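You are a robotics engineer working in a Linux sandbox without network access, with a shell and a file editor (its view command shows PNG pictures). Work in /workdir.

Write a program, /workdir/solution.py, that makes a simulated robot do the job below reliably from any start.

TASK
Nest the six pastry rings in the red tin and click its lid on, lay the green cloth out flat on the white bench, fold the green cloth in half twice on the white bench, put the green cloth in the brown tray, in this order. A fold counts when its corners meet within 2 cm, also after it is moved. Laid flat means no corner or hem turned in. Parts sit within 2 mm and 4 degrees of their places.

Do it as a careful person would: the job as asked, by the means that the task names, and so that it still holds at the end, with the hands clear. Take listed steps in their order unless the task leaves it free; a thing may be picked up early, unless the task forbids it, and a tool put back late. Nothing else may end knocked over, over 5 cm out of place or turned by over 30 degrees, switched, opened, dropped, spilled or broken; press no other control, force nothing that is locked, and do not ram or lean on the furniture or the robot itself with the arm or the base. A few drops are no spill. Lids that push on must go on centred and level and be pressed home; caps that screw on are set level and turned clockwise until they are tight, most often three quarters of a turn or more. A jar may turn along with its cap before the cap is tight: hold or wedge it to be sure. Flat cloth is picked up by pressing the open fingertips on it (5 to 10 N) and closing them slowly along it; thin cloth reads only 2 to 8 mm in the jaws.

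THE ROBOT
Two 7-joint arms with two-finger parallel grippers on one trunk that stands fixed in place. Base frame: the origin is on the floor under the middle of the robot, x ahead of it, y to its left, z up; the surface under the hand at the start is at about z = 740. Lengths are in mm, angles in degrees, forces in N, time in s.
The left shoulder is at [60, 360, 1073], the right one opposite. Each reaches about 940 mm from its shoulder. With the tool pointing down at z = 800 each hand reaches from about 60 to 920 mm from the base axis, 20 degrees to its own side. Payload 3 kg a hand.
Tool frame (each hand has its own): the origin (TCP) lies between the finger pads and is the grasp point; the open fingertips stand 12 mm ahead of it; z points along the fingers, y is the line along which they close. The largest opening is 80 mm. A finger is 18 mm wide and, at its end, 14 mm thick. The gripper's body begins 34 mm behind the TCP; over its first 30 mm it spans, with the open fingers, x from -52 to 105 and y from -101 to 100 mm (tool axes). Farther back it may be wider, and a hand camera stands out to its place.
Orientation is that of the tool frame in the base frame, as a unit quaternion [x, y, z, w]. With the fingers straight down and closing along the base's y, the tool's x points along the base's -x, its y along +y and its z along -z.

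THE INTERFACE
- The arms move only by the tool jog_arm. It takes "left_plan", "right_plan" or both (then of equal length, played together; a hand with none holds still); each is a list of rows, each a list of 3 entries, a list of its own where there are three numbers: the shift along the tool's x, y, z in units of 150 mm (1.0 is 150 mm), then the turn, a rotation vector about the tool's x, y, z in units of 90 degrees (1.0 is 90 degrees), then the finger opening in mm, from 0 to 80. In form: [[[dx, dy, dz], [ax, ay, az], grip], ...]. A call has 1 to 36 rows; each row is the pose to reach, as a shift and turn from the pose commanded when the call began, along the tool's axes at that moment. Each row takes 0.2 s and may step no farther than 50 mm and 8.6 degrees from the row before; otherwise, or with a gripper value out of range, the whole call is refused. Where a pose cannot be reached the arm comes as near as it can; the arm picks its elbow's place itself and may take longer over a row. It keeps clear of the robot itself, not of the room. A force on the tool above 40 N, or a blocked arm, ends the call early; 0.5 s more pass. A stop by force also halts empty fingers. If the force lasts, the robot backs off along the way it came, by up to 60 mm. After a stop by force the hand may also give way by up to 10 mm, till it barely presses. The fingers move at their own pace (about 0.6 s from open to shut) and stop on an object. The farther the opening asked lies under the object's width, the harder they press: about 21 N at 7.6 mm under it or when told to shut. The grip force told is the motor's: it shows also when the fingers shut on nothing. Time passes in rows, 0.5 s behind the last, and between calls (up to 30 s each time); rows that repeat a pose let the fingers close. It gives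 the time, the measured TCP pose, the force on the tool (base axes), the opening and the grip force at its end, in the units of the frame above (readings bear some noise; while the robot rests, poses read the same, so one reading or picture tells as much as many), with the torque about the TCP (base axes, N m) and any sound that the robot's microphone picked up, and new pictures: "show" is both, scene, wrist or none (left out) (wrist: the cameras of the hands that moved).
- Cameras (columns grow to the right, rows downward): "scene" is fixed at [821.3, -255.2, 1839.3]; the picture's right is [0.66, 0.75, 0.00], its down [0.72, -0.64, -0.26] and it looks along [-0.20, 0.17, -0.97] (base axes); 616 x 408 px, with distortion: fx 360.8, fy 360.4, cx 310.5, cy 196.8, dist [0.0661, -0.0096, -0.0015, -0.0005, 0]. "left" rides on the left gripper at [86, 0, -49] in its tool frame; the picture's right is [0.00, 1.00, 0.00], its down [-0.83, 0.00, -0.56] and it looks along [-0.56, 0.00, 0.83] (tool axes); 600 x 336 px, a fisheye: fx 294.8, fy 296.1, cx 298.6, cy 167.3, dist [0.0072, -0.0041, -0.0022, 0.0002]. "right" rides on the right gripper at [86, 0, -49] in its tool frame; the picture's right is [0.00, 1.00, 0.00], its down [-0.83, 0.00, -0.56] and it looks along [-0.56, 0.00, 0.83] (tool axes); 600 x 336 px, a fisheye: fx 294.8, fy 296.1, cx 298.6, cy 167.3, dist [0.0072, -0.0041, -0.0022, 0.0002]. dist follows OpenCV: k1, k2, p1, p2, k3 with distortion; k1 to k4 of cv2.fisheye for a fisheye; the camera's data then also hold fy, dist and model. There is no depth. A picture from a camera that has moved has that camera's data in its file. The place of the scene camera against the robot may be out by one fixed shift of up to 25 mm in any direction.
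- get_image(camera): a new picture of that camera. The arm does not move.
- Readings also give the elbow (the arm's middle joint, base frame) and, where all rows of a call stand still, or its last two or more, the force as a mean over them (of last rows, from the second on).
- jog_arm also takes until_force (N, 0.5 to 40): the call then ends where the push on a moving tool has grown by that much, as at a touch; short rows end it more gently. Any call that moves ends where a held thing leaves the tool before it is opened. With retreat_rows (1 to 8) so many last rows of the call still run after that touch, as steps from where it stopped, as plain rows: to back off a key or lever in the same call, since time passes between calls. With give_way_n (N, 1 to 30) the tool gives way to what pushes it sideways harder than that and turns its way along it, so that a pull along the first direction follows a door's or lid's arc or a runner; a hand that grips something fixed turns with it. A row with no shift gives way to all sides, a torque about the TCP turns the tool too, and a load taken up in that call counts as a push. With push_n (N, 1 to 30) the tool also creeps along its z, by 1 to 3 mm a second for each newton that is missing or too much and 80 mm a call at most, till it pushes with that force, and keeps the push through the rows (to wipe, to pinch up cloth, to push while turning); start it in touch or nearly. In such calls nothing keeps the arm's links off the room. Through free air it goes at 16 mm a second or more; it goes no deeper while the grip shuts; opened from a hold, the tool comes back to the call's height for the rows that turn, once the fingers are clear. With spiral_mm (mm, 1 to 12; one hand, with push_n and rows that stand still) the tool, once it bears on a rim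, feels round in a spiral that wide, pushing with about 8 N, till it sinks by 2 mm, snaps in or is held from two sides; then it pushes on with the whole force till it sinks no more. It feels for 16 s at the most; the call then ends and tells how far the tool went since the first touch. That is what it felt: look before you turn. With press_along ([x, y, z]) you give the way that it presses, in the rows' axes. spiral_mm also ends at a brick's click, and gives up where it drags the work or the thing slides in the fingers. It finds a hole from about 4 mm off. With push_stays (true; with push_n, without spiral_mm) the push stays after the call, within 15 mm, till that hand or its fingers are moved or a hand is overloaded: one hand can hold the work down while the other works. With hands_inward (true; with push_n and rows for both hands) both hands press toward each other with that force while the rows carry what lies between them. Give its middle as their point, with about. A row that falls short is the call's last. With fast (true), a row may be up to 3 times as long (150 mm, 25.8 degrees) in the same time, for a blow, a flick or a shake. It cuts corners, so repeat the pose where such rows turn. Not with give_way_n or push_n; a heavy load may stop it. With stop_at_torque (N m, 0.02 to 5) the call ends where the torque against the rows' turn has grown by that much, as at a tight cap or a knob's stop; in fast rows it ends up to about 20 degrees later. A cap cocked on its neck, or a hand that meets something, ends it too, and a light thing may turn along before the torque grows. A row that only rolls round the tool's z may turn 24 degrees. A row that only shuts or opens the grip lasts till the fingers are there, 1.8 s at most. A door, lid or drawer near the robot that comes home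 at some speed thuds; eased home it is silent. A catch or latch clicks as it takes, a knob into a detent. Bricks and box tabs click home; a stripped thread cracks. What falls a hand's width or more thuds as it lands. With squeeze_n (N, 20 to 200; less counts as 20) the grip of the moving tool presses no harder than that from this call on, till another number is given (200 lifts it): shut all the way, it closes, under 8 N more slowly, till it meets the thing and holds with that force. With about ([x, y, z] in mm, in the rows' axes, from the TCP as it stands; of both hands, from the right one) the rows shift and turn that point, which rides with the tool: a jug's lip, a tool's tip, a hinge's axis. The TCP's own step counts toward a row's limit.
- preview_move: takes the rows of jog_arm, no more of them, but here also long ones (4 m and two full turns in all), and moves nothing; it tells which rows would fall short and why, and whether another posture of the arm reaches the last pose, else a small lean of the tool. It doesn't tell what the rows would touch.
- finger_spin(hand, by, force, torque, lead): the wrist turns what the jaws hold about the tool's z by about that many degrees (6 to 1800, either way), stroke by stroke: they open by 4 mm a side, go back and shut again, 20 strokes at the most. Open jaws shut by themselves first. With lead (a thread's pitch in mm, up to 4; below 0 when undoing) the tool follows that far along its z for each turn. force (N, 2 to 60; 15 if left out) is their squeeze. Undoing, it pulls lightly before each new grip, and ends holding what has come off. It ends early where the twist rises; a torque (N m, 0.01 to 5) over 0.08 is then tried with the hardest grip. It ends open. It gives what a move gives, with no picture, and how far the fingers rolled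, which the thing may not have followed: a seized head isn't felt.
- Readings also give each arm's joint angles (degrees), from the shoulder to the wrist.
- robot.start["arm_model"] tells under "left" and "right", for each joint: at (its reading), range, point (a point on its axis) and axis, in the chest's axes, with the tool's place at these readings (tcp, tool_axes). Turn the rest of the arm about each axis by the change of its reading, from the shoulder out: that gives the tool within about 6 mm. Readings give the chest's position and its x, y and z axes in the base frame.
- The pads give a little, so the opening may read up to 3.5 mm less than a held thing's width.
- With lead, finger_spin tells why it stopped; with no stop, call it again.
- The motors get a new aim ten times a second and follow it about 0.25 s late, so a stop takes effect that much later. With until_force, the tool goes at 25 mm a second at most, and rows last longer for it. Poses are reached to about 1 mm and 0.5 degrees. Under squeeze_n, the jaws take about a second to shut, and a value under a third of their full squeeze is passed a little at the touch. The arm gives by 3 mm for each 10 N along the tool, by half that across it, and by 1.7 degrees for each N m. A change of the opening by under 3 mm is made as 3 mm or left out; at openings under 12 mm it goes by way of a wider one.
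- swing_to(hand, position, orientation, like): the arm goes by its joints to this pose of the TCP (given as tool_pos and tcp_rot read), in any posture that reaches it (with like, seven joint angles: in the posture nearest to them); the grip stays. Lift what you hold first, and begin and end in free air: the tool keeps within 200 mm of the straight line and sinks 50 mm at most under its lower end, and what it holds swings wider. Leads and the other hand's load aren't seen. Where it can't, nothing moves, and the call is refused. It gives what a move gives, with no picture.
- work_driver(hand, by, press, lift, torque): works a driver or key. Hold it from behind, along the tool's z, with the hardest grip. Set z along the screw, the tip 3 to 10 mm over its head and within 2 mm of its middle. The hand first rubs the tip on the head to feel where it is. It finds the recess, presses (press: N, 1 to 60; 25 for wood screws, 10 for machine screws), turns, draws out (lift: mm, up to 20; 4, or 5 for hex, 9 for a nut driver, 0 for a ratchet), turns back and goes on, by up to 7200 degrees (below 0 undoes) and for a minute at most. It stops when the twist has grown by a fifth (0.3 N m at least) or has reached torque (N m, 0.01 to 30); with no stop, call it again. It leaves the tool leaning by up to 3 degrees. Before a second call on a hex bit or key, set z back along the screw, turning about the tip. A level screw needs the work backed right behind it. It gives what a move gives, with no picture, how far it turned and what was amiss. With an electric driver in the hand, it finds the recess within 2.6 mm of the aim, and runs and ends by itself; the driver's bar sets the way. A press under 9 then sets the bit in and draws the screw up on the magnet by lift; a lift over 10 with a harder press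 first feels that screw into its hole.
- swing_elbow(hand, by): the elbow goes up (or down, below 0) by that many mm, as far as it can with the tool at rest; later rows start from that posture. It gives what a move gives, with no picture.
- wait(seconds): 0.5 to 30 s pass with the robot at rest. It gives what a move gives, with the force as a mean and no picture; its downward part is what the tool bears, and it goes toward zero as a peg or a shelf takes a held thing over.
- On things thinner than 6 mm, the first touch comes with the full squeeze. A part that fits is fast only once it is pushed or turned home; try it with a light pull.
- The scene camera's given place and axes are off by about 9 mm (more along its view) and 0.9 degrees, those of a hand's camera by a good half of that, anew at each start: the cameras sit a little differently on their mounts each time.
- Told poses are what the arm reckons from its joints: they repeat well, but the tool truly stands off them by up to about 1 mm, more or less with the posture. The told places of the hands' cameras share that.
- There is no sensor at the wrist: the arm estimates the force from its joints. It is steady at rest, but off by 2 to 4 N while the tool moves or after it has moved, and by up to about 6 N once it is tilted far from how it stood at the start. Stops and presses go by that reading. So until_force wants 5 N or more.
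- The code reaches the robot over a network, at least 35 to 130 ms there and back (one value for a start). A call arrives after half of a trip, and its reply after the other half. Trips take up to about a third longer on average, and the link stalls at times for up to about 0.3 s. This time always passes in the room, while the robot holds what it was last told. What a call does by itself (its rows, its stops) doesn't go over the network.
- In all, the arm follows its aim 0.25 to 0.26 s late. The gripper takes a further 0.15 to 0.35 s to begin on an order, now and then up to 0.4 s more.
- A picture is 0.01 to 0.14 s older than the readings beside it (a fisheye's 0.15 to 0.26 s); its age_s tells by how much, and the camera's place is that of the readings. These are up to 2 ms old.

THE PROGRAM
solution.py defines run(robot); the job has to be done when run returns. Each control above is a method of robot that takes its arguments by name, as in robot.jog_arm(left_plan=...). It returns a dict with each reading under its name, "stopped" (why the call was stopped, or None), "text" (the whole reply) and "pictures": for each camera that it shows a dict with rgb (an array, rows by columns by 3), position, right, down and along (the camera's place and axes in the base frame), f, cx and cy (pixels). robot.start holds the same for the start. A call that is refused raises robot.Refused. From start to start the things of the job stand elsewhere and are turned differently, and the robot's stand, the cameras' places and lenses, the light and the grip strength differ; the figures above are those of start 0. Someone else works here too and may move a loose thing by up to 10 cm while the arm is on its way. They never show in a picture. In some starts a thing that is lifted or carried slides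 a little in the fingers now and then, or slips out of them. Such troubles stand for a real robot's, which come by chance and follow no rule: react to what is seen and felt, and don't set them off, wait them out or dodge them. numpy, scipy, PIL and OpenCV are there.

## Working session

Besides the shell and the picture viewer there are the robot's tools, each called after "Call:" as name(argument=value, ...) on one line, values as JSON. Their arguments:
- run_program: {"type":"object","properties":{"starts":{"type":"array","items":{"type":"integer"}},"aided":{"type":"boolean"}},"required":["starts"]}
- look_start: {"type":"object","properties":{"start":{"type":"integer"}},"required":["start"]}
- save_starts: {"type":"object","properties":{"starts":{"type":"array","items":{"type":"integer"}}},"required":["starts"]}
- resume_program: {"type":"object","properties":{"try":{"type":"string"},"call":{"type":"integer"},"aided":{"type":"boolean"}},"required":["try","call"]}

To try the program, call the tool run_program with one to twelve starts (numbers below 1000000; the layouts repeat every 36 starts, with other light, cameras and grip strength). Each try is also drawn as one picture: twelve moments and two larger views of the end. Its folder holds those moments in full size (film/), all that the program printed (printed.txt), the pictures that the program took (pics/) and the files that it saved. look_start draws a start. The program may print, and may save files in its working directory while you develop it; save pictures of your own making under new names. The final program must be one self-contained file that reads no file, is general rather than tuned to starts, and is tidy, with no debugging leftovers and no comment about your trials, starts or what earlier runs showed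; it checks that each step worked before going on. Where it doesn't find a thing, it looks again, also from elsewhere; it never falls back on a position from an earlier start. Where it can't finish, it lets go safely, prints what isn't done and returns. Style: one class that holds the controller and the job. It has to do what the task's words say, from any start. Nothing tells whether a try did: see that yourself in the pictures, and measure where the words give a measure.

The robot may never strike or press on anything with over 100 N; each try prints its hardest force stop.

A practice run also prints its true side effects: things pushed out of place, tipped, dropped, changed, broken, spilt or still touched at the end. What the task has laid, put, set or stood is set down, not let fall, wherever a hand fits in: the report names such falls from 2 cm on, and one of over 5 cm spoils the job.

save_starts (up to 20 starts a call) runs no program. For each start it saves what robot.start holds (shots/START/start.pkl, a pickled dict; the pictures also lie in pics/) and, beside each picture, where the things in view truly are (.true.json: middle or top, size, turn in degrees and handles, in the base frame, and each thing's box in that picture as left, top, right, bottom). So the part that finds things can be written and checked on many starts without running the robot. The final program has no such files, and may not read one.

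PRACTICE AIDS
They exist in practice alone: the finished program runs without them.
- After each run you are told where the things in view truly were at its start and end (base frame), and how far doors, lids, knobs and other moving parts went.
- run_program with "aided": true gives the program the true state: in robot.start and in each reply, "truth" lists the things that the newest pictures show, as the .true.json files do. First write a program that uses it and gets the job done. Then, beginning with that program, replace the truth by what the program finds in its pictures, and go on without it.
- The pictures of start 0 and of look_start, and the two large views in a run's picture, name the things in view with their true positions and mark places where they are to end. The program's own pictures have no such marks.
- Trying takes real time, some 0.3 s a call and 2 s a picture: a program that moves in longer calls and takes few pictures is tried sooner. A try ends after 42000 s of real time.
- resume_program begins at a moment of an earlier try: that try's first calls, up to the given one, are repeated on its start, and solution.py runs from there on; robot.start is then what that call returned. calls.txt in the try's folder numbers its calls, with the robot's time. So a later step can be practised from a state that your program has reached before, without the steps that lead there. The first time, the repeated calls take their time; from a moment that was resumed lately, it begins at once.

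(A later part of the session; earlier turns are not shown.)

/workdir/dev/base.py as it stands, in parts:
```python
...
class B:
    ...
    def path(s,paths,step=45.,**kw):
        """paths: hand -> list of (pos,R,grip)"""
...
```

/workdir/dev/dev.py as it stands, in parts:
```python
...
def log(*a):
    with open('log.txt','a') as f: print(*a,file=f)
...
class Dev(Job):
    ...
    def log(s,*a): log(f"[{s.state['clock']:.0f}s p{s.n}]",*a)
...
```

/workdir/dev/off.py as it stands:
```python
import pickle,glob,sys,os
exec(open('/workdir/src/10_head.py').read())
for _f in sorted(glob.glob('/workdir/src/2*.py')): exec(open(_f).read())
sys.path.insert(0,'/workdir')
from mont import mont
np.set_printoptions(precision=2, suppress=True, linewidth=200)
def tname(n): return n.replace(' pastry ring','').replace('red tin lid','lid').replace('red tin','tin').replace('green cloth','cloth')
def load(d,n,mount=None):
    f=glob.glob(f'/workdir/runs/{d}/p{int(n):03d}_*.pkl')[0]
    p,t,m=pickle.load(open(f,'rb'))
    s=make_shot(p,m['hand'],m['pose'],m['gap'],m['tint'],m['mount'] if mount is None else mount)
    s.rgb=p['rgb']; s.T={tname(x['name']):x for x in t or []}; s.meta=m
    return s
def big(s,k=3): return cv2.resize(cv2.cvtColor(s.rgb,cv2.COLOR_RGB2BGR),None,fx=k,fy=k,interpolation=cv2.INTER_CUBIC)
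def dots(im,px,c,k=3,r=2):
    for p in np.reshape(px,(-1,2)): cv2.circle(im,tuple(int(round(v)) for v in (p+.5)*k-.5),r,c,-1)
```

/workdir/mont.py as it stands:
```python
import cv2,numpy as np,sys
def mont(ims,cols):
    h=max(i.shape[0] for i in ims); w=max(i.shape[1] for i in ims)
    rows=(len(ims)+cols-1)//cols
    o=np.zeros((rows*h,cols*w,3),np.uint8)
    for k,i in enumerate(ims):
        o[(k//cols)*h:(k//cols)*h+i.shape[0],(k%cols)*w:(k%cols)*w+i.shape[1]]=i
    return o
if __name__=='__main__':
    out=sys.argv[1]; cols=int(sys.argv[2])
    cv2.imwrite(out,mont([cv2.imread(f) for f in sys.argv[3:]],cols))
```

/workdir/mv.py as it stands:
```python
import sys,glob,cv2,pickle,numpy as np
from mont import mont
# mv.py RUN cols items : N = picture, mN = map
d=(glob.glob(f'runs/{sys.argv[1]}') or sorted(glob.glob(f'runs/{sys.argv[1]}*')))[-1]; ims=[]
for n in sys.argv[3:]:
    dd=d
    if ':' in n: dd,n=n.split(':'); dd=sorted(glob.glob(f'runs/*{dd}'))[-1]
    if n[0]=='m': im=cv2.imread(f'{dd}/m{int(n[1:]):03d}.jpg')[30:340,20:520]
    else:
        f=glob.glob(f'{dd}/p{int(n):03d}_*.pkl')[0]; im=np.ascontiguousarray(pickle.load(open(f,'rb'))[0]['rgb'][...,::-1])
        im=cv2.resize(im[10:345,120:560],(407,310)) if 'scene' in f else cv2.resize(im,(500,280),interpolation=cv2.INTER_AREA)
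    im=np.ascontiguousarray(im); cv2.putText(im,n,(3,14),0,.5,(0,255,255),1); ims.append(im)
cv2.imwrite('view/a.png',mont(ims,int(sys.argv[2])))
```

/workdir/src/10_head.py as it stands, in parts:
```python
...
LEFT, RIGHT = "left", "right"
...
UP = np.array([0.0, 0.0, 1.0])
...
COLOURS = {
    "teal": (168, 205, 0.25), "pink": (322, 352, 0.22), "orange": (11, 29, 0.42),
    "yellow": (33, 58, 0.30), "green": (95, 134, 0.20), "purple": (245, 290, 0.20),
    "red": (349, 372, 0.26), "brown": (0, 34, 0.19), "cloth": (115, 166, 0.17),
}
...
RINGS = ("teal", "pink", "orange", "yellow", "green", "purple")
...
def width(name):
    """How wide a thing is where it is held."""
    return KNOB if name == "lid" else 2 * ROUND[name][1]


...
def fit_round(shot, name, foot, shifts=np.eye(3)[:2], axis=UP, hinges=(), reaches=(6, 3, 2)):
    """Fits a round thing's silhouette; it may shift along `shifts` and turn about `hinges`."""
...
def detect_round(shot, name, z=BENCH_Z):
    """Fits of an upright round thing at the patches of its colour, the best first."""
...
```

```bash
cd /workdir && cat > /tmp/p.py <<'E'
import sys; sys.path.insert(0,'dev')
from off import *
V={'old':{}, 'a':{'green':(92,140,.14),'purple':(240,295,.14),'teal':(166,208,.17),'pink':(322,354,.18),'yellow':(33,58,.24),'orange':(11,29,.34)},
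   'b':{'green':(90,142,.10),'purple':(238,300,.10),'teal':(165,210,.12),'pink':(320,354,.14),'yellow':(33,58,.20),'orange':(11,29,.28)}}
k=sys.argv[1]; COLOURS.update(V[k]); best={n:[] for n in RINGS}; fp=[]
for run in sorted(glob.glob('runs/10[03]_start*')):
    d=run.split('/')[1]; out={}
    for n in (1,2,3):
        s=load(d,n)
        if s.meta['hand']!='left': continue
        for name in RINGS:
            for fit in detect_round(s,name):
                t=s.T.get(name)
                if t and np.linalg.norm(fit.foot[:2]-t['centre'][:2])<25: out[name]=max(out.get(name,0),fit.match)
                elif fit.match>.55: fp.append((d[-2:],n,name,round(fit.match,2),fit.count,fit.foot[:2].round().tolist()))
    for name in RINGS: best[name].append(out.get(name,0))
print(k,{n:np.sort(v)[:4].round(2).tolist()+[round(np.median(v),2)] for n,v in best.items()}); print(fp)
E
(python3 /tmp/p.py old; python3 /tmp/p.py b) & python3 /tmp/p.py a; wait
```

```text
old {'teal': [0.61, 0.63, 0.67, 0.71, np.float64(0.85)], 'pink': [0.93, 0.96, 0.96, 0.98, np.float64(1.0)], 'orange': [0.67, 0.88, 0.91, 0.98, np.float64(1.0)], 'yellow': [0.96, 0.99, 0.99, 0.99, np.float64(1.0)], 'green': [0.52, 0.54, 0.56, 0.57, np.float64(0.74)], 'purple': [0.57, 0.74, 0.76, 0.84, np.float64(0.94)]}
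[('15', 1, 'orange', 0.64, 21, [246.0, 846.0]), ('t3', 3, 'yellow', 0.58, 14, [287.0, -63.0]), ('t7', 1, 'yellow', 0.56, 23, [323.0, 859.0]), ('43', 1, 'yellow', 0.79, 27, [317.0, 874.0]), ('49', 3, 'yellow', 0.65, 22, [272.0, -64.0]), ('52', 1, 'yellow', 0.62, 15, [226.0, 851.0]), ('57', 1, 'yellow', 0.62, 28, [331.0, 856.0]), ('68', 1, 'yellow', 0.68, 26, [269.0, 841.0])]
a {'teal': [0.73, 0.8, 0.8, 0.83, np.float64(0.94)], 'pink': [0.98, 0.99, 1.0, 1.0, np.float64(1.0)], 'orange': [0.82, 0.99, 1.0, 1.0, np.float64(1.0)], 'yellow': [0.98, 0.99, 0.99, 1.0, np.float64(1.0)], 'green': [0.79, 0.84, 0.85, 0.87, np.float64(0.92)], 'purple': [0.74, 0.85, 0.9, 0.93, np.float64(0.97)]}
[('13', 3, 'teal', 0.62, 15, [204.0, 615.0]), ('15', 1, 'orange', 0.65, 22, [248.0, 846.0]), ('29', 2, 'orange', 0.88, 23, [590.0, -304.0]), ('29', 2, 'orange', 0.68, 25, [606.0, -301.0]), ('36', 1, 'orange', 0.74, 31, [636.0, -319.0]), ('43', 1, 'yellow', 0.79, 27, [317.0, 873.0]), ('45', 2, 'orange', 0.62, 35, [722.0, -295.0]), ('49', 3, 'yellow', 0.64, 21, [271.0, -64.0]), ('68', 1, 'yellow', 0.68, 26, [269.0, 841.0])]
b {'teal': [0.84, 0.87, 0.89, 0.91, np.float64(0.97)], 'pink': [0.96, 1.0, 1.0, 1.0, np.float64(1.0)], 'orange': [1.0, 1.0, 1.0, 1.0, np.float64(1.0)], 'yellow': [0.93, 0.99, 0.99, 0.99, np.float64(1.0)], 'green': [0.9, 0.91, 0.91, 0.91, np.float64(0.96)], 'purple': [0.93, 0.95, 0.95, 0.96, np.float64(0.99)]}
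[('15', 1, 'orange', 0.69, 24, [250.0, 843.0]), ('43', 1, 'yellow', 0.76, 26, [317.0, 874.0]), ('49', 3, 'yellow', 0.65, 22, [271.0, -64.0]), ('55', 1, 'yellow', 0.57, 21, [370.0, 874.0]), ('68', 1, 'yellow', 0.68, 26, [269.0, 841.0])]
```

```bash
cd /workdir && cat > /tmp/p.py <<'E'
import sys; sys.path.insert(0,'dev')
from off import *
V={'old':{}, 'b':{'green':(90,142,.11),'purple':(238,300,.11),'teal':(165,210,.13),'pink':(320,354,.16),'yellow':(33,58,.24),'orange':(11,29,.32)}}
k=sys.argv[1]; COLOURS.update(V[k]); R={'tin':{n:[] for n in RINGS},'bench':{n:[] for n in RINGS},'held':{n:[] for n in RINGS}}
for run in sorted(glob.glob('runs/103_start*'))+sorted(glob.glob('runs/100_start[13]*')):
    d=run.split('/')[1]
    for f in sorted(glob.glob(run+'/p0[1-5]*_[lr]*.pkl')):
        n=int(f.split('/p')[-1][:3]); p,t,m=pickle.load(open(f,'rb'))
        if m['pose'][2]>835 or not np.any(m['mount']): continue
        s=load(d,n)
        if 'tin' in s.T and 'lid' in s.T and np.linalg.norm(np.subtract(s.T['tin']['centre'][:2],s.T['lid']['centre'][:2]))<5: break
        C={r:np.array(s.T[r]['centre'],float) for r in RINGS if r in s.T}
        tin=np.array(s.T['tin']['centre'],float) if 'tin' in s.T else np.zeros(3)
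        ins=[r for r in C if np.linalg.norm(C[r][:2]-tin[:2])<15 and C[r][2]<762]; held=[r for r in C if C[r][2]>770]
        for r in held:
            fit=fit_round(s,r,C[r]-[0,0,15],reaches=(8,4,2)); R['held'][r].append((fit.match,np.linalg.norm(fit.foot[:2]-C[r][:2])))
        if held: continue
        if ins and np.linalg.norm(tin[:2]-m['pose'][:2])<125:
            r=ins[-1]; t0=fit_round(s,'tin',np.r_[tin[:2],740]).foot+3*UP
            fit=max((fit_round(s,r,t0,reaches=q) for q in ((3,2),(8,3,2),(30,8,3,2))),key=lambda f:f.match); R['tin'][r].append((fit.match,np.linalg.norm(fit.foot[:2]-C[r][:2])))
        for r in C:
            if r not in ins and abs(m['gap']-min(width(r)+12,80))<1 and np.linalg.norm(C[r][:2]-m['pose'][:2])<125:
                fit=fit_round(s,r,np.r_[C[r][:2],740]); R['bench'][r].append((fit.match,np.linalg.norm(fit.foot[:2]-C[r][:2])))
for w in R:
    print(k,w,' | '.join(f"{r[:2]} n{len(v)} {np.sort(np.array(v)[:,0])[:3]} e{np.median(np.array(v)[:,1]):.1f}/{np.max(np.array(v)[:,1]):.1f}" for r,v in R[w].items() if v))
E
python3 /tmp/p.py old > /tmp/o1 & python3 /tmp/p.py b > /tmp/o2; wait; cat /tmp/o1 /tmp/o2
```

```text
old tin te n50 [0.76 0.79 0.8 ] e0.9/2.8 | pi n38 [0.62 0.65 0.67] e1.2/2.9 | or n39 [0.73 0.77 0.8 ] e1.1/2.1 | ye n33 [0.73 0.74 0.76] e1.1/2.8 | gr n53 [0.41 0.43 0.48] e1.0/3.6 | pu n41 [0.   0.63 0.67] e0.8/2.3
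old bench te n20 [0.55 0.78 0.84] e0.8/4.9 | pi n17 [0.76 0.93 0.99] e1.2/2.2 | or n17 [0.99 0.99 1.  ] e0.9/2.0 | ye n16 [0.99 1.   1.  ] e1.2/1.9 | gr n16 [0.9  0.91 0.91] e0.9/2.5 | pu n16 [0.85 0.87 0.91] e1.0/2.5
old held te n24 [0.34 0.66 0.69] e1.3/3.1 | pi n15 [0.81 0.84 0.85] e1.1/2.4 | or n16 [0.85 0.87 0.91] e1.2/2.8 | ye n16 [0.91 0.91 0.95] e1.2/2.8 | gr n16 [0.75 0.76 0.8 ] e1.0/2.7 | pu n16 [0.82 0.84 0.86] e1.0/2.5
b tin te n50 [0.23 0.26 0.28] e1.4/7.7 | pi n38 [0.48 0.51 0.55] e1.2/3.1 | or n39 [0.68 0.71 0.71] e1.1/2.1 | ye n33 [0.69 0.71 0.72] e1.1/2.7 | gr n53 [0.61 0.63 0.65] e1.1/2.9 | pu n41 [0.   0.81 0.83] e0.9/2.3
b bench te n20 [0.54 0.95 0.95] e0.9/4.9 | pi n17 [0.9  0.95 0.99] e1.2/2.3 | or n17 [0.99 1.   1.  ] e0.9/2.0 | ye n16 [0.99 1.   1.  ] e1.2/1.9 | gr n16 [0.95 0.98 0.98] e1.0/2.5 | pu n16 [0.97 0.98 0.99] e1.0/2.6
b held te n24 [0.35 0.66 0.76] e1.5/3.2 | pi n15 [0.83 0.86 0.87] e1.1/2.4 | or n16 [0.85 0.89 0.89] e1.2/2.8 | ye n16 [0.91 0.91 0.95] e1.2/2.7 | gr n16 [0.66 0.76 0.8 ] e1.1/2.5 | pu n16 [0.79 0.8  0.84] e1.0/2.4
```

```bash
cd /workdir && cat > tl.sh <<'E'
#!/bin/bash
# tl.sh RUN_startS t0 t1 [width]
awk -v a=$2 -v b=$3 '{ if (match($0,/^\[[0-9]+s/)) t=substr($0,2,RLENGTH-2)+0; if (t>=a && t<=b) print }' runs/$1/log.txt | grep -v " touch " | cut -c1-${4:-170}
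E
chmod +x tl.sh; ./tl.sh 103_start49 1224 1279; echo; ./tl.sh 103_start57 1150 1219; echo; ./tl.sh 103_start65 602 690; echo; ./tl.sh 103_start65 1236 1298; echo;  ./tl.sh 103_start49 701 790; echo; ./tl.sh 103_start57 835 900;  ./tl.sh 103_start57 1109 1148
```

```text
[1250s p105] pinch left [ 700.6  245.2  753.5 -131.3    0.    -0.1] Fz 8 gap 3.2 right [417.  227.5 753.8 -41.4  -0.2   0.1] Fz 7 gap 2.0
   corner p106 right [385.9 167.4] moved [-29.1 -22.6] true-seen [-2.9 -0.4] z750 a86
   corner p107 left [734.4 159.1] moved [-1.5 -8.2] true-seen [-2.4 -0.1] z747 a93
   corner p108 right [386.1 175. ] moved [0.1 7.6] true-seen [-3.1 -1. ] z749 a89
[1278s p108] fold_first 
[1278s p109] MARK fold1 [718. 166.] T-L [11. -1.  1.] own2 [391. 134.] T-L [-15.  49.   1.] own3 nn 51

[1176s p100] pinch left [ 756.7  222.7  753.4 -136.1   -0.1   -0. ] Fz 8 gap 6.3 right [467.9 229.1 754.1 -46.2  -0.2   0.7] Fz 6 gap 3.1
   corner p101 right [436.3 144.7] moved [ 21.  -44.9] true-seen [27.7  8.3] z755 a88
   corner p102 left [724.6 166. ] moved [-61.7  21.2] true-seen [-1.6  2. ] z757 a92
   corner p103 right [434.5 134.9] moved [-1.8 -9.8] true-seen [30.5 18.1] z755 a97
[1218s p103] fold_first 
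[1218s p104] MARK fold1 [728. 168.] T-L [-9. 16. 10.] own1 [422. 140.] T-L [29. 15.  1.] own0 nn 33

[627s p64] pinch left [ 714.3  291.6  753.9 -133.1    0.2    0.1] Fz 7 gap 2.6 right [412.9 282.4 753.9 -42.8  -0.1   0.1] Fz 7 gap 0.0
   corner p65 right [398.3 326.3] moved [11.4 21.4] true-seen [2.7 0.7] z742 a81
[650s p65] pinch right [431.  297.9 753.9 -43.2  -0.1   0.1] Fz 7 gap 8.4
   corner p66 right [403.3 186. ] moved [-11.7  -4. ] true-seen [-1.3 -0. ] z741 a95
   corner p67 left [755.4 184.8] moved [ 2.1 -1.2] true-seen [-0.4  1.2] z741 a77
   corner p68 right [404.  186.5] moved [0.7 0.5] true-seen [-2.  -0.5] z741 a93
[689s p68] fold_first 
[689s p69] MARK fold1 [754. 191.] T-L [-13.  -1.   7.] own3 [398. 187.] T-L [ 24. -20.  31.] own2 nn 44

[1260s p116] pinch left [ 760.1  299.7  753.6 -134.1    0.1    0.2] Fz 8 gap 5.3 right [467.6 295.7 753.9 -43.8  -0.    0.5] Fz 7 gap 7.3
   corner p117 right [430.9 136.6] moved [ 15.9 -53.4] true-seen [-0.9 -1.6] z742 a108
   corner p118 left [745.5 189.7] moved [-35.3  53.1] true-seen [ 3.5 -1.7] z742 a93
   corner p119 right [427.8 129. ] moved [-3.1 -7.6] true-seen [-0.8  2. ] z743 a99
[1297s p119] fold_first 
[1297s p120] MARK fold1 [745. 210.] T-L [ -2. -33.  26.] own0 [413. 127.] T-L [  8. -10.   4.] own1 nn 42

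[727s p74] pinch left [ 709.9  207.3  753.8 -136.9    0.3   -0. ] Fz 8 gap 6.0 right [416.6 219.  753.8 -46.8  -0.1   0. ] Fz 7 gap 3.2
   corner p75 right [438.5 166.4] moved [ 23.5 -23.6] true-seen [  4.5 -33.4] z741 a132
   corner p76 left [742.3 215.7] moved [-46.2  49.3] true-seen [3.7 3.3] z743 a96
   corner p77 right NOT FOUND near [438.5 166.4]
[745s p77] fold_first FAILED a corner of the cloth is not where it should be
[749s p77] put_down 
[762s p78] cloth_outline area 91 (426,-71 a90 b3) (781,-50 a88 b6) (791,153 a66 b5) (739,216 a97 b4)
      mid [601.5  67.9] ax 6 L [355.5 371.9] B [270.8 242. ] rough 36 blunt 43
      own [[459,149,744],[791,155,749],[747,219,743],[440,135,741]] nn 78 all 352 open 0.54 top 776
[771s p79] cloth_outline area 92 (426,-70 a90 b2) (781,-51 a89 b5) (796,155 a71 b5) (746,217 a87 b2)
      mid [601.5  68.2] ax 6 L [355.2 372.9] B [275.2 240.7] rough 35 blunt 39
      own [[459,149,744],[791,155,749],[747,219,743],[440,135,741]] nn 78 all 352 open 0.54 top 776
[771s p79] choose_edge none
[788s p79] pinch right [447.9 -42.2 754.7  52.1   0.1   0.3] Fz 8 gap 2.8
[788s p79] take_anywhere 

[860s p81] pinch left [ 754.7  233.3  753.4 -132.9   -0.2   -0.2] Fz 7 gap 2.6 right [450.6 225.  754.2 -43.1  -0.    0.3] Fz 8 gap 5.8
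[861s p81] fold_first FAILED the cloth slipped
[864s p81] put_down 
[873s p82] cloth_outline area 162 (421,-227 a90 b3) (768,-220 a89 b5) (783,257 a55 b6) (443,263 a82 b3)
      mid [600.8  15.1] ax 88 L [464.5 490.2] B [328.4 347.6] rough 17 blunt 4
      own [[778,260,750],[442,263,745],[422,-226,748],[772,-222,741]] nn 350 all 602 open 0.93 top 763
[873s p82] choose_edge [443.1 262.8] [ 420.7 -227. ] way -1.0 flaw 11 
[892s p84] pinch right [ 444.8 -201.5  754.1   46.8   -0.3   -0.1] Fz 2 gap 3.1
[1135s p96] pinch left [ 750.   213.9  753.2 -134.7   -0.1   -0.4] Fz 8 gap 2.4 right [452.8 215.9 754.4 -45.3   0.    0.1] Fz 8 gap 6.3
[1137s p96]   ! stopped in row 3 (right hand): the held thing left the tool; the commanded pose is now the measured one
[1137s p96] fold_first FAILED the cloth slipped
[1140s p96] put_down 
```

```bash
cd /workdir; cat fv.py; python3 mv.py 103_start49 3 104 105 106 107 108 103_start57:101 103_start57:102 103_start57:103 103_start65:117 103_start65:118 103_start65:119 103_start49:76
```

```text
import sys,glob,cv2,pickle,numpy as np
from mont import mont
# fv.py RUN cols S:N,N ... : bright top views of the cloth with true corners
exec(open('src/10_head.py').read())
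ims=[]
for it in sys.argv[3:]:
    st,ns=it.split(':')
    for n in ns.split(','):
        pic,truth,x=pickle.load(open(glob.glob(f'runs/{sys.argv[1]}_start{st}/p{int(n):03d}_*.pkl')[0],'rb'))
        shot=make_shot(pic,x['hand'],x['pose'],x['gap'],x['tint'],x['mount'])
        c=[t for t in truth if 'cloth' in t['name']][0]; o=np.array(c['own_corners']); m=np.array(c['centre'][:2]); k=1.45
        r,cc=np.indices((310,390)); xy=np.dstack([m[0]-(r-155)*k,m[1]-(cc-195)*k,np.full(r.shape,742.)])
        im=cv2.remap(np.ascontiguousarray(pic['rgb'][...,::-1]),project(shot,xy).astype(np.float32),None,cv2.INTER_CUBIC)
        g=im.astype(np.float32); im=np.clip(g*150/np.median(g[130:180,170:220,1]),0,255).astype(np.uint8)
        for q in o: cv2.circle(im,(int(195-(q[1]-m[1])/k),int(155-(q[0]-m[0])/k)),2,(0,0,255),-1)
        cv2.putText(im,f"{st}:{n} {c['lies_open']}",(150,155),0,.5,(0,0,255),1); ims.append(im)
cv2.imwrite('view/a.png',mont(ims,int(sys.argv[2])))
```

View /workdir/view/a.png

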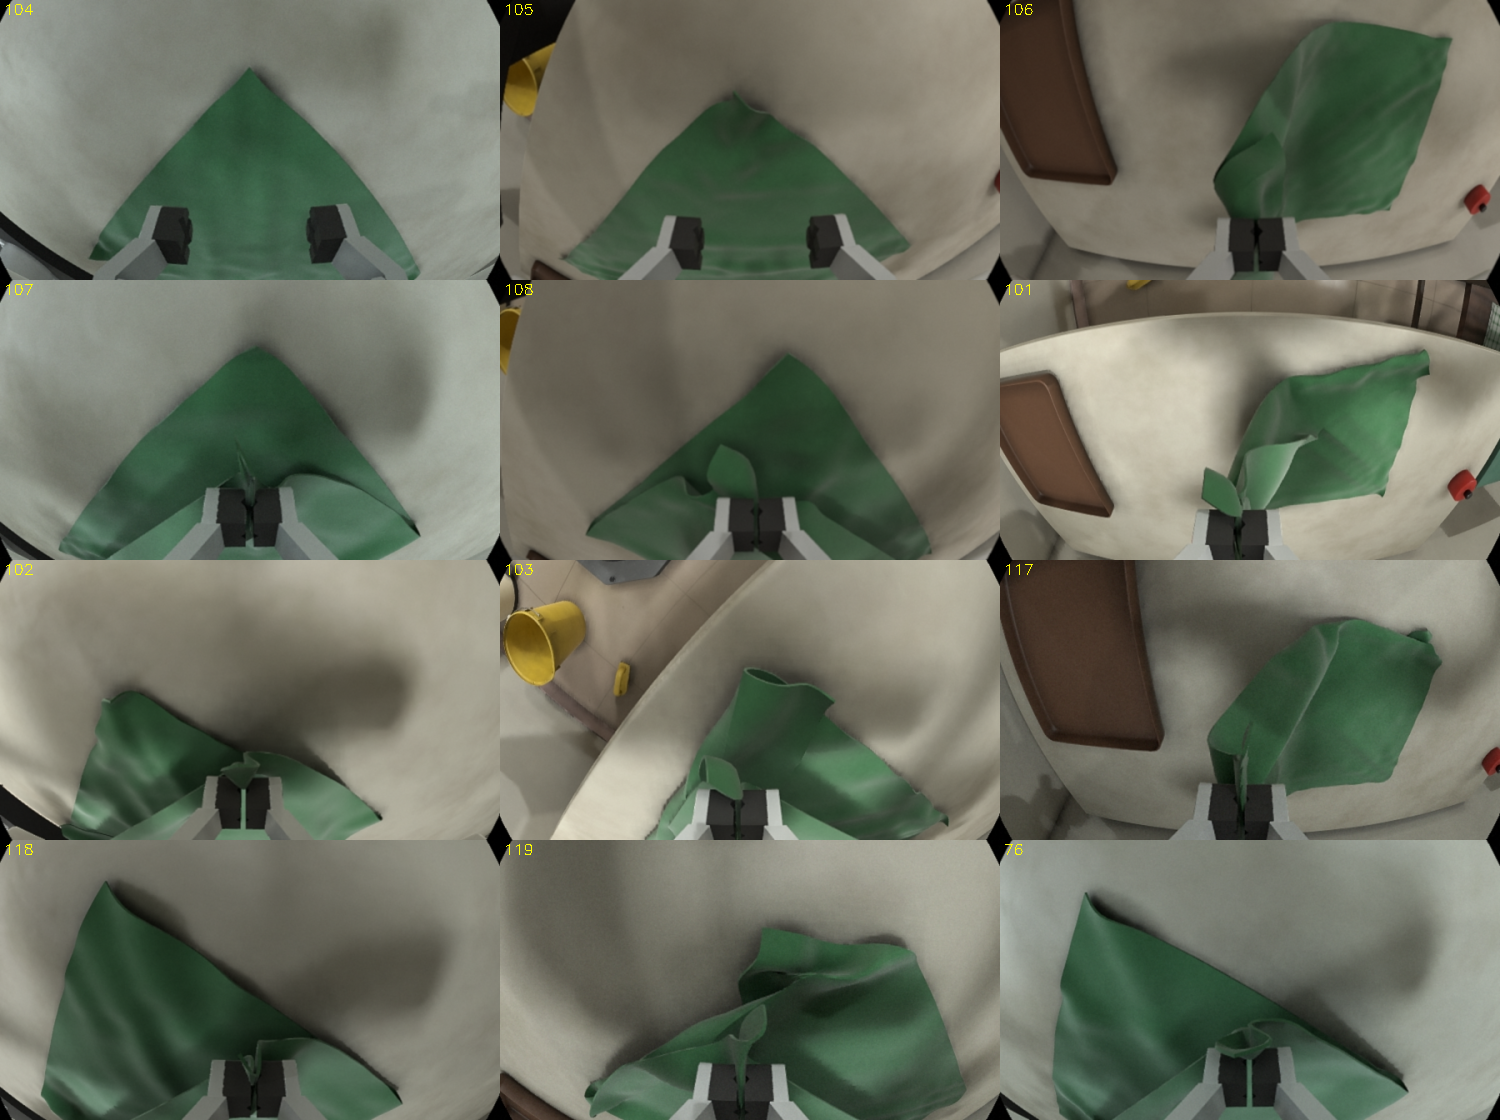

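```bash
cd /workdir && python3 sl.py 103_start | grep -v "MARK fold\|MARK stow\|MARK end" | sed -e 's/MARK flat own.*top [0-9]*/FLAT/' -e 's/\[[-0-9 .]*\] \[[-0-9 .]*\] //' | cut -c1-200
```

```text
== runs/103_start3
!40 N !heard: snap 
302 p46 a51 none g8.2 tr g2.6 tl g2.3 S523 
425 p49 a97 way 1 flaw 17  g0.0 g2.3 g2.0 S405 
FLAT g6.3/2.3 
== runs/103_start36
!40 N !heard: snap 
338 p51 a43 none g2.9 tr g3.0 tl g2.6 S565 
460 p54 a99 way 1 flaw 32  g0.0 g3.0 g0.0 g2.6 S402 
560 p59 a149 way -1 flaw 10  g2.3 g2.2 S381 
FLAT g2.2/2.3 !R <fold_first HELD> !R 
685 p67 a47 none g3.2 tl g6.2 tr g10.7 S514 !40 N 
808 p70 a92 way 1 flaw 27  g2.9 g3.5 S431 
875 p75 a142 way -1 flaw 17  g2.1 g3.0 S430 
968 p79 a167 way -1 flaw 14 OVER g2.1 g2.5 S432 
1061 p83 a149 way 1 flaw 18  g2.2 g2.5 S431 
FLAT !R g2.1/2.3 !R <fold_first HELD> !R 
1176 p90 a39 none g4.0 tl g2.5 tr g6.6 S457 tl !left the g8.5 S449 tr g2.6 S449 tl g3.1 S540
== runs/103_start38
!heard: snap 
333 p55 a44 none g6.6 tr g3.1 tl g2.8 S563 
444 p58 a98 way 1 flaw 26  g2.1 S430 
513 p63 a159 way -1 flaw 10  g2.8 g0.0 g2.8 S431 
FLAT g2.1/2.4 !R 
== runs/103_start43
!heard: snap 
325 p51 a39 none g6.4 tr g2.6 tl g3.2 S563 
449 p54 a88 none tl g2.6 tr S565 
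566 p59 a87 way 1 flaw 35  g2.2 g3.8 S371 
628 p65 a149 way -1 flaw 17  g2.9 g2.2 S431 
712 p70 a170 way 1 flaw 13  g2.6 g2.6 S432 
FLAT g2.9/0.0 !R <fold_first MISS> 
827 p80 a164 way -1 flaw 13  g2.9 g5.1 S432 
FLAT g2.2/0.0 g11.2 !R <fold_first a corner of the cloth is not where it s> 
960 p89 a61 none g2.6 tl g2.6 tr g2.6 S564 
1076 p92 a95 way 1 flaw 35  g6.7 S412 
1194 p100 a159 way 1 flaw 34 OVER g2.6 g4.5 S408 
1262 p103 a139 none g2.9 tl g3.8 tr g3.2 S528
== runs/103_start44
!heard: snap 
320 p50 a43 none g1.9 tr g1.9 tl g2.4 S429 tr g2.4 S448 tl g2.9 S514 !48 N 
542 p55 a106 none g2.6 tl g2.2 tr !left the g6.7 S455 tl g2.6 S565 !65 N 
706 p61 a96 way 1 flaw 32  g2.4 S401 
768 p67 a152 way -1 flaw 9  g2.6 g1.9 S433 
FLAT g2.4/0.0 g2.6 
== runs/103_start45
!heard: thud !heard: snap 
328 p51 a39 none g7.9 tl tl !left the g13.2 tr g0.0 g4.3 S399 tl g2.4 S490 
532 p56 a80 way 1 flaw 30  g2.2 S432 
609 p62 a123 way -1 flaw 32  g2.9 g0.0 g2.6 S381 
684 p66 a152 way 1 flaw 29  g2.2 g2.9 S349 
749 p70 a147 none g2.2 tr g1.9 tl g2.4 S516 
864 p73 a96 way 1 flaw 23  g2.4 g9.6 S432 
FLAT g2.4/0.0 g2.9 !R <fold_first HELD> !R 
1002 p84 a37 none g7.0 tl tl g2.9 tr g1.9 S504 
1144 p88 a89 way 1 flaw 29  g2.4 g4.1 S357 
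1212 p94 a130 way -1 flaw 16  g2.2 g3.8 S298 
1264 p97 a137 none g2.4 tl g2.9 tr g3.4 S564
== runs/103_start49
!heard: snap 
388 p55 a35 none g8.8 tl tl g2.4 tr g6.4 S530 
527 p59 a99 way 1 flaw 22  g2.4 g3.2 S411 
642 p67 a155 way -1 flaw 13  g2.8 g2.8 S430 
FLAT g6.0/3.2 <fold_first a corner of the cloth is not where it s> 
771 p79 a92 none g2.8 tr g2.8 tl S565 
888 p82 a96 way 1 flaw 25  g2.4 S408 
998 p90 a163 way 1 flaw 28 OVER g2.4 g2.8 S431 
1059 p93 a140 way 1 flaw 14  g3.2 g2.0 S431 
1152 p99 a164 way -1 flaw 10  g0.0 g3.2 g1.6 S431 
FLAT g3.2/2.0 
== runs/103_start52
!heard: snap 
331 p50 a38 none g7.9 tr g2.5 tl g2.9 S565 
447 p53 a104 way 1 flaw 23  g1.8 g2.2 S430 
FLAT g0.0/2.2 g7.6 
== runs/103_start55

== runs/103_start57
!left the !heard: snap 
455 p61 a36 none g6.5 tr g5.4 tl g6.5 S540 
585 p64 a89 none g2.6 tl g6.1 tr g3.2 S562 
708 p69 a92 way 1 flaw 47  g2.4 g3.6 S386 
772 p75 a159 way -1 flaw 10  g2.6 g3.7 S432 
FLAT g2.6/5.8 <fold_first SLIP> 
873 p82 a162 way -1 flaw 11  g3.1 g8.5 S432 
968 p86 a169 way -1 flaw 10 OVER g3.1 g9.2 S433 
1045 p90 a149 way -1 flaw 12  g2.6 g2.4 S432 
FLAT g2.4/6.3 !left the <fold_first SLIP> 
FLAT g6.3/3.1 
1244 p108 a70 none g2.7 tr tr g10.4 tl g11.1 S484 !42 N
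== runs/103_start65
!heard: snap 
312 p48 a35 none g6.6 tr tr g2.2 tl g2.2 S565 
457 p52 a97 way 1 flaw 44  g2.6 S414 
541 p58 a165 way -1 flaw 7  g2.4 g2.2 S432 
FLAT g2.6/0.0 g8.4 
813 p91 a46 none g2.6 tr g2.9 tl S565 
928 p95 a98 way 1 flaw 24  g2.2 S396 
1049 p102 a163 way 1 flaw 34 OVER g3.7 g2.6 S432 
1116 p105 a144 way 1 flaw 15  g2.6 g6.8 S431 
FLAT g6.6/2.6 !left the <fold_first SLIP> 
FLAT g5.3/7.3 
== runs/103_start68
!left the !heard: snap 
325 p52 a44 none g7.0 tr g8.8 tl g2.4 S564 
452 p55 a97 way 1 flaw 26  g2.8 g11.9 S431 
516 p61 a164 way -1 flaw 10  g2.4 g2.4 S417 
578 p65 a165 way 1 flaw 18  g2.4 g2.8 S432 
FLAT g2.4/2.4 
```

```bash
cd /workdir && cp -r src dev/src_103 && cat dev/ed.py && cat dev/z0.py | head -30; cat dev/mock.py; cat /tmp/m3.py; grep -h "pinch left .*gap 0.0" runs/103_start{3,44,68,38,52}/log.txt | tail -8
```

```text
import re
def sub(f,a,b,n=1):
    p='/workdir/src/'+f; s=open(p).read(); assert s.count(a)>=1,(f,a); assert n==0 or s.count(a)==n,(f,a,s.count(a)); open(p,'w').write(s.replace(a,b))
def method(f,name,new):
    p='/workdir/src/'+f; s=open(p).read()
    m=re.search(r'^( *)def '+name+r'\(.*?(?=^\1(?:def |# ---)|^# ---|^class |\Z)',s,re.S|re.M); assert m,(f,name)
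    tail=re.search(r'\n*\Z',m[0])[0]
    open(p,'w').write(s[:m.start()]+(new.strip('\n')+tail if new.strip() else '')+s[m.end():])
def iron_pose(s,hand,xy,way,lift):
    m=s.bearing(hand,xy)-SIDE[hand]*45
    p=max((s.pinch_pose(hand,xy,heading(way)+k) for k in (90,-90)),key=lambda p:(min(s.slack(hand,p),10),-abs(wrap(p[3]-m))))
    return turned(p,across(way),-lift)
def iron(s,hand,xy,way,lift=3.,force=8.,more=0.,to=80.):
    p=iron_pose(s,hand,xy,way,lift); s.grip[hand]=0.
    s.travel(hand,raised(p,800),z=805); s.touch_down({hand:p})
    s.rub({hand:to},{hand:-way},force)
    here=s.pose(hand)
    if more: s.go(hand,shifted(here,4*UP),shifted(here,np.r_[more*way,4]),speed=50)
    s.go(hand,shifted(s.pose(hand),45*UP),speed=120)

def halved(s,pts,way=-1):
    far,line=rear_corners(pts,270); far={h:far[OTHER[h]] for h in HANDS}; base,_=rear_corners(pts,90)
    if way>0: far,base=base,far
    s.order=[1,2,3,0] if way<0 else [0,3,2,1]
    u=unit(sum(base[h]-far[h] for h in HANDS)); return far,base,u,-way*across(u)
def UV(s,u,v):
    o=oc(s); b=s.order[0]; d=np.linalg.norm(o[:,None]-o,axis=2)
    return str([[round((q-o[b])[:2]@u),round((q-o[b])[:2]@v),round(q[2]-BENCH_Z)] for q in o[s.order]]).replace(' ','')+f" base {np.round(o[b,:2])} all {d.max():.0f} top {s.T['cloth']['top_z']:.0f}"
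def base_now(s,base):
    e=oc(s)[s.order[0],:2]-base[LEFT]; return {h:base[h]+e for h in HANDS}
def iron2(s,spots,u,v,lift=3.,force=8.):
    line=heading(-v); ps={h:turned(pose_at(spots[h],PRESS_Z,line-90-SIDE[h]*90,-8),across(u),-lift) for h in HANDS}
    s.grip={h:0. for h in HANDS}; s.move({h:[raised(p,PRESS_Z+48)] for h,p in ps.items()},speed=150,dwell=2)
    s.touch_down(ps); s.rub(dict.fromkeys(HANDS,80.),dict.fromkeys(HANDS,-u),force)
    s.move({h:[shifted(s.pose(h),40*UP)] for h in HANDS},speed=150)
def looks(s,base,u,v):
    s.move({h:[shifted(s.pose(h),np.r_[-SIDE[h]*v*k,40])] for h,k in ((LEFT,0),(RIGHT,220))}); a=peek(s,LEFT,base[LEFT]-50*u+20*v,heading(v),d=90,z=830)
    b=s.look_from(LEFT,s.view_pose(LEFT,base[LEFT]-80*u+110*v,230,-90)).n; say(s,'pics',a,b)
# crude dry run of the cloth motions: perfect arm, no pictures
import sys,types,numpy as np,pickle
src=open('/workdir/solution.py').read(); import os; os.chdir('/tmp'); exec(src)
class R:
    class Refused(Exception): pass
    def __init__(s): s.start=pickle.load(open('/workdir/shots/10/start.pkl','rb')); s.st=dict(s.start); s.short=0; s.bad=[]
    def jog_arm(s,fast=False,**k):
        st=dict(s.st); n=0
        for h in HANDS:
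            rows=k.get(h+'_plan')
            if not rows: continue
            n=len(rows); assert 1<=n<=36,n
            a=np.array([[0]*6]+[[*r[0],*r[1]] for r in rows],float); d=np.diff(a,axis=0); m=3 if fast else 1
            assert np.linalg.norm(d[:,:3],axis=1).max()*150<=50*m+.01,('long row',np.linalg.norm(d[:,:3],axis=1).max()*150)
            rr=Rotation.from_rotvec(a[:,3:]*90,degrees=True); assert np.degrees((rr[:-1].inv()*rr[1:]).magnitude()).max()<=8.6*m,('turn',np.degrees((rr[:-1].inv()*rr[1:]).magnitude()))
            A=Rotation.from_quat(st[h+'_tcp_rot']); p0=np.array(st[h+'_tool_pos']); y0=Dev.me.pose(h)[3]
            for i in range(1,n+1):
                p=p0+A.apply(a[i,:3]*150); B=A*rr[i]; e=Rotation.from_matrix(B.as_matrix()@DOWN).as_euler('ZYX',degrees=True); y0+=wrap(e[0]-y0)
                sl=Dev.me.slack(h,np.r_[p,y0,e[1:]])
                if sl<-2: s.short=min(s.short,sl); s.bad.append((round(sl),h,p.round().tolist(),round(y0),e[1:].round().tolist()))
            st[h+'_tool_pos']=p.tolist(); st[h+'_tcp_rot']=B.as_quat().tolist(); st[h+'_finger_gap']=max(rows[-1][2],2.4)
            q=list(st[h+'_joint angles']); q[6]=SIDE[h]*(y0-Dev.me.bearing(h,p)); st[h+'_joint angles']=q
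        st['clock']+=n*.2+.6; st['stopped']=None; st['text']=''; s.st=st; return st
def job(near,by):
    s=Dev(R()); s.near_edge=near; s.left_edge=by+610; s.places={'tin':np.array([730,by+530,740.])}
    c=np.array([near+200,by-400.]); s.tray=SimpleNamespace(middle=c,axis=0.,corners=c+np.array([[-160,-125],[160,-125],[160,125],[-160,125.]]))
    s.work=s.cloth=np.array([max(near+190,600),max(by+30,0)],float); s.shoot=lambda h:SimpleNamespace(hand=h); s.scene=lambda:None; globals()['has_moved']=lambda *a:False
    return s
def rect(mid,L=490,B=350,ang=90):
    m=np.zeros(MAP_SHAPE,np.uint8); a,b=direction(ang),direction(ang+90)
    cv2.fillPoly(m,[to_cells(np.array([mid+i*a*L/2+j*b*B/2 for i,j in((1,1),(-1,1),(-1,-1),(1,-1))])).round().astype(np.int32)],1); return border(m)
exec(open('/workdir/dev/mock.py').read())
corner_near=lambda shot,xy,way,reach,z=0: SimpleNamespace(tip=np.array(xy,float))
def rep(s,name,f):
    t=s.state['clock']; s.robot.bad=[]
    try: r=f()
    except Failed as e: name+=' FAILED '+str(e); r=None
    print('  ',name,f"{s.state['clock']-t:.0f}s",len(s.robot.bad),min(s.robot.bad) if s.robot.bad else '')
    for h in HANDS: s.grip[h]=80.; s.park(h)
    return r
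for near,by in ((220,-110),(270,40),(370,-10),(470,-10)):
    print(near,by); s=job(near,by); pts=rect(s.work)
    for e in long_edges(pts):
        for over in (False,True):
            if s.can_take(e): r=rep(s,f"edge line {e.line:.0f} way {e.way} over {over} {np.array(s.landing(e,over)[0][:2])}",lambda:s.lay_by_edge(e,pts,over)); print('      next',s.choose_edge(pts,[r])[0].way)
            else: print('   cannot',[round(s.slack(h,s.corner_pose(h,e.corners[h]))) for h in HANDS])
    print('   can_fold',s.can_fold(pts),lies_flat(pts)); rep(s,'fold1',lambda:s.fold_first(pts))
    x=max(near+170,590)+5; y=80-1.2*max(near-420,0); p=rect(np.array([x,y]),352,232,0); rep(s,f'fold2 {lies_folded(p,1)}',lambda:s.fold_second(p))
    p=rect(np.array([x-176+85,y]),232,170,90); rep(s,f'draw {lies_folded(p,2)}',lambda:(setattr(s.tray,'middle',p.mean(axis=0)+3.4*closed_corner(90)),setattr(s.tray,'axis',90.),s.draw_in(p)))
[447s p53] pinch left [ 637.5   86.8  754.5 -180.3    0.1    0.2] Fz 7 gap 0.0
[669s p77] pinch left [440.9 191.6 756.3 -39.6  -0.3  -0. ] Fz 10 gap 0.0
[848s p74] pinch left [ 660.1  227.8  754.  -130.1   -0.3    0. ] Fz 8 gap 2.4 right [358.8 204.3 754.1 -40.6  -0.2   0.2] Fz 7 gap 0.0
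[1014s p95] pinch left [388.2 157.9 757.  -48.1  -0.1   0.2] Fz 11 gap 0.0
[744s p89] pinch left [461.4 114.5 757.  -40.9   0.    0. ] Fz 10 gap 0.0
[568s p64] pinch left [ 764.6  225.5  753.1 -138.9    0.2    0.1] Fz 8 gap 0.0 right [466.7 246.4 753.9 -48.9   0.4   0.2] Fz 7 gap 2.2
```

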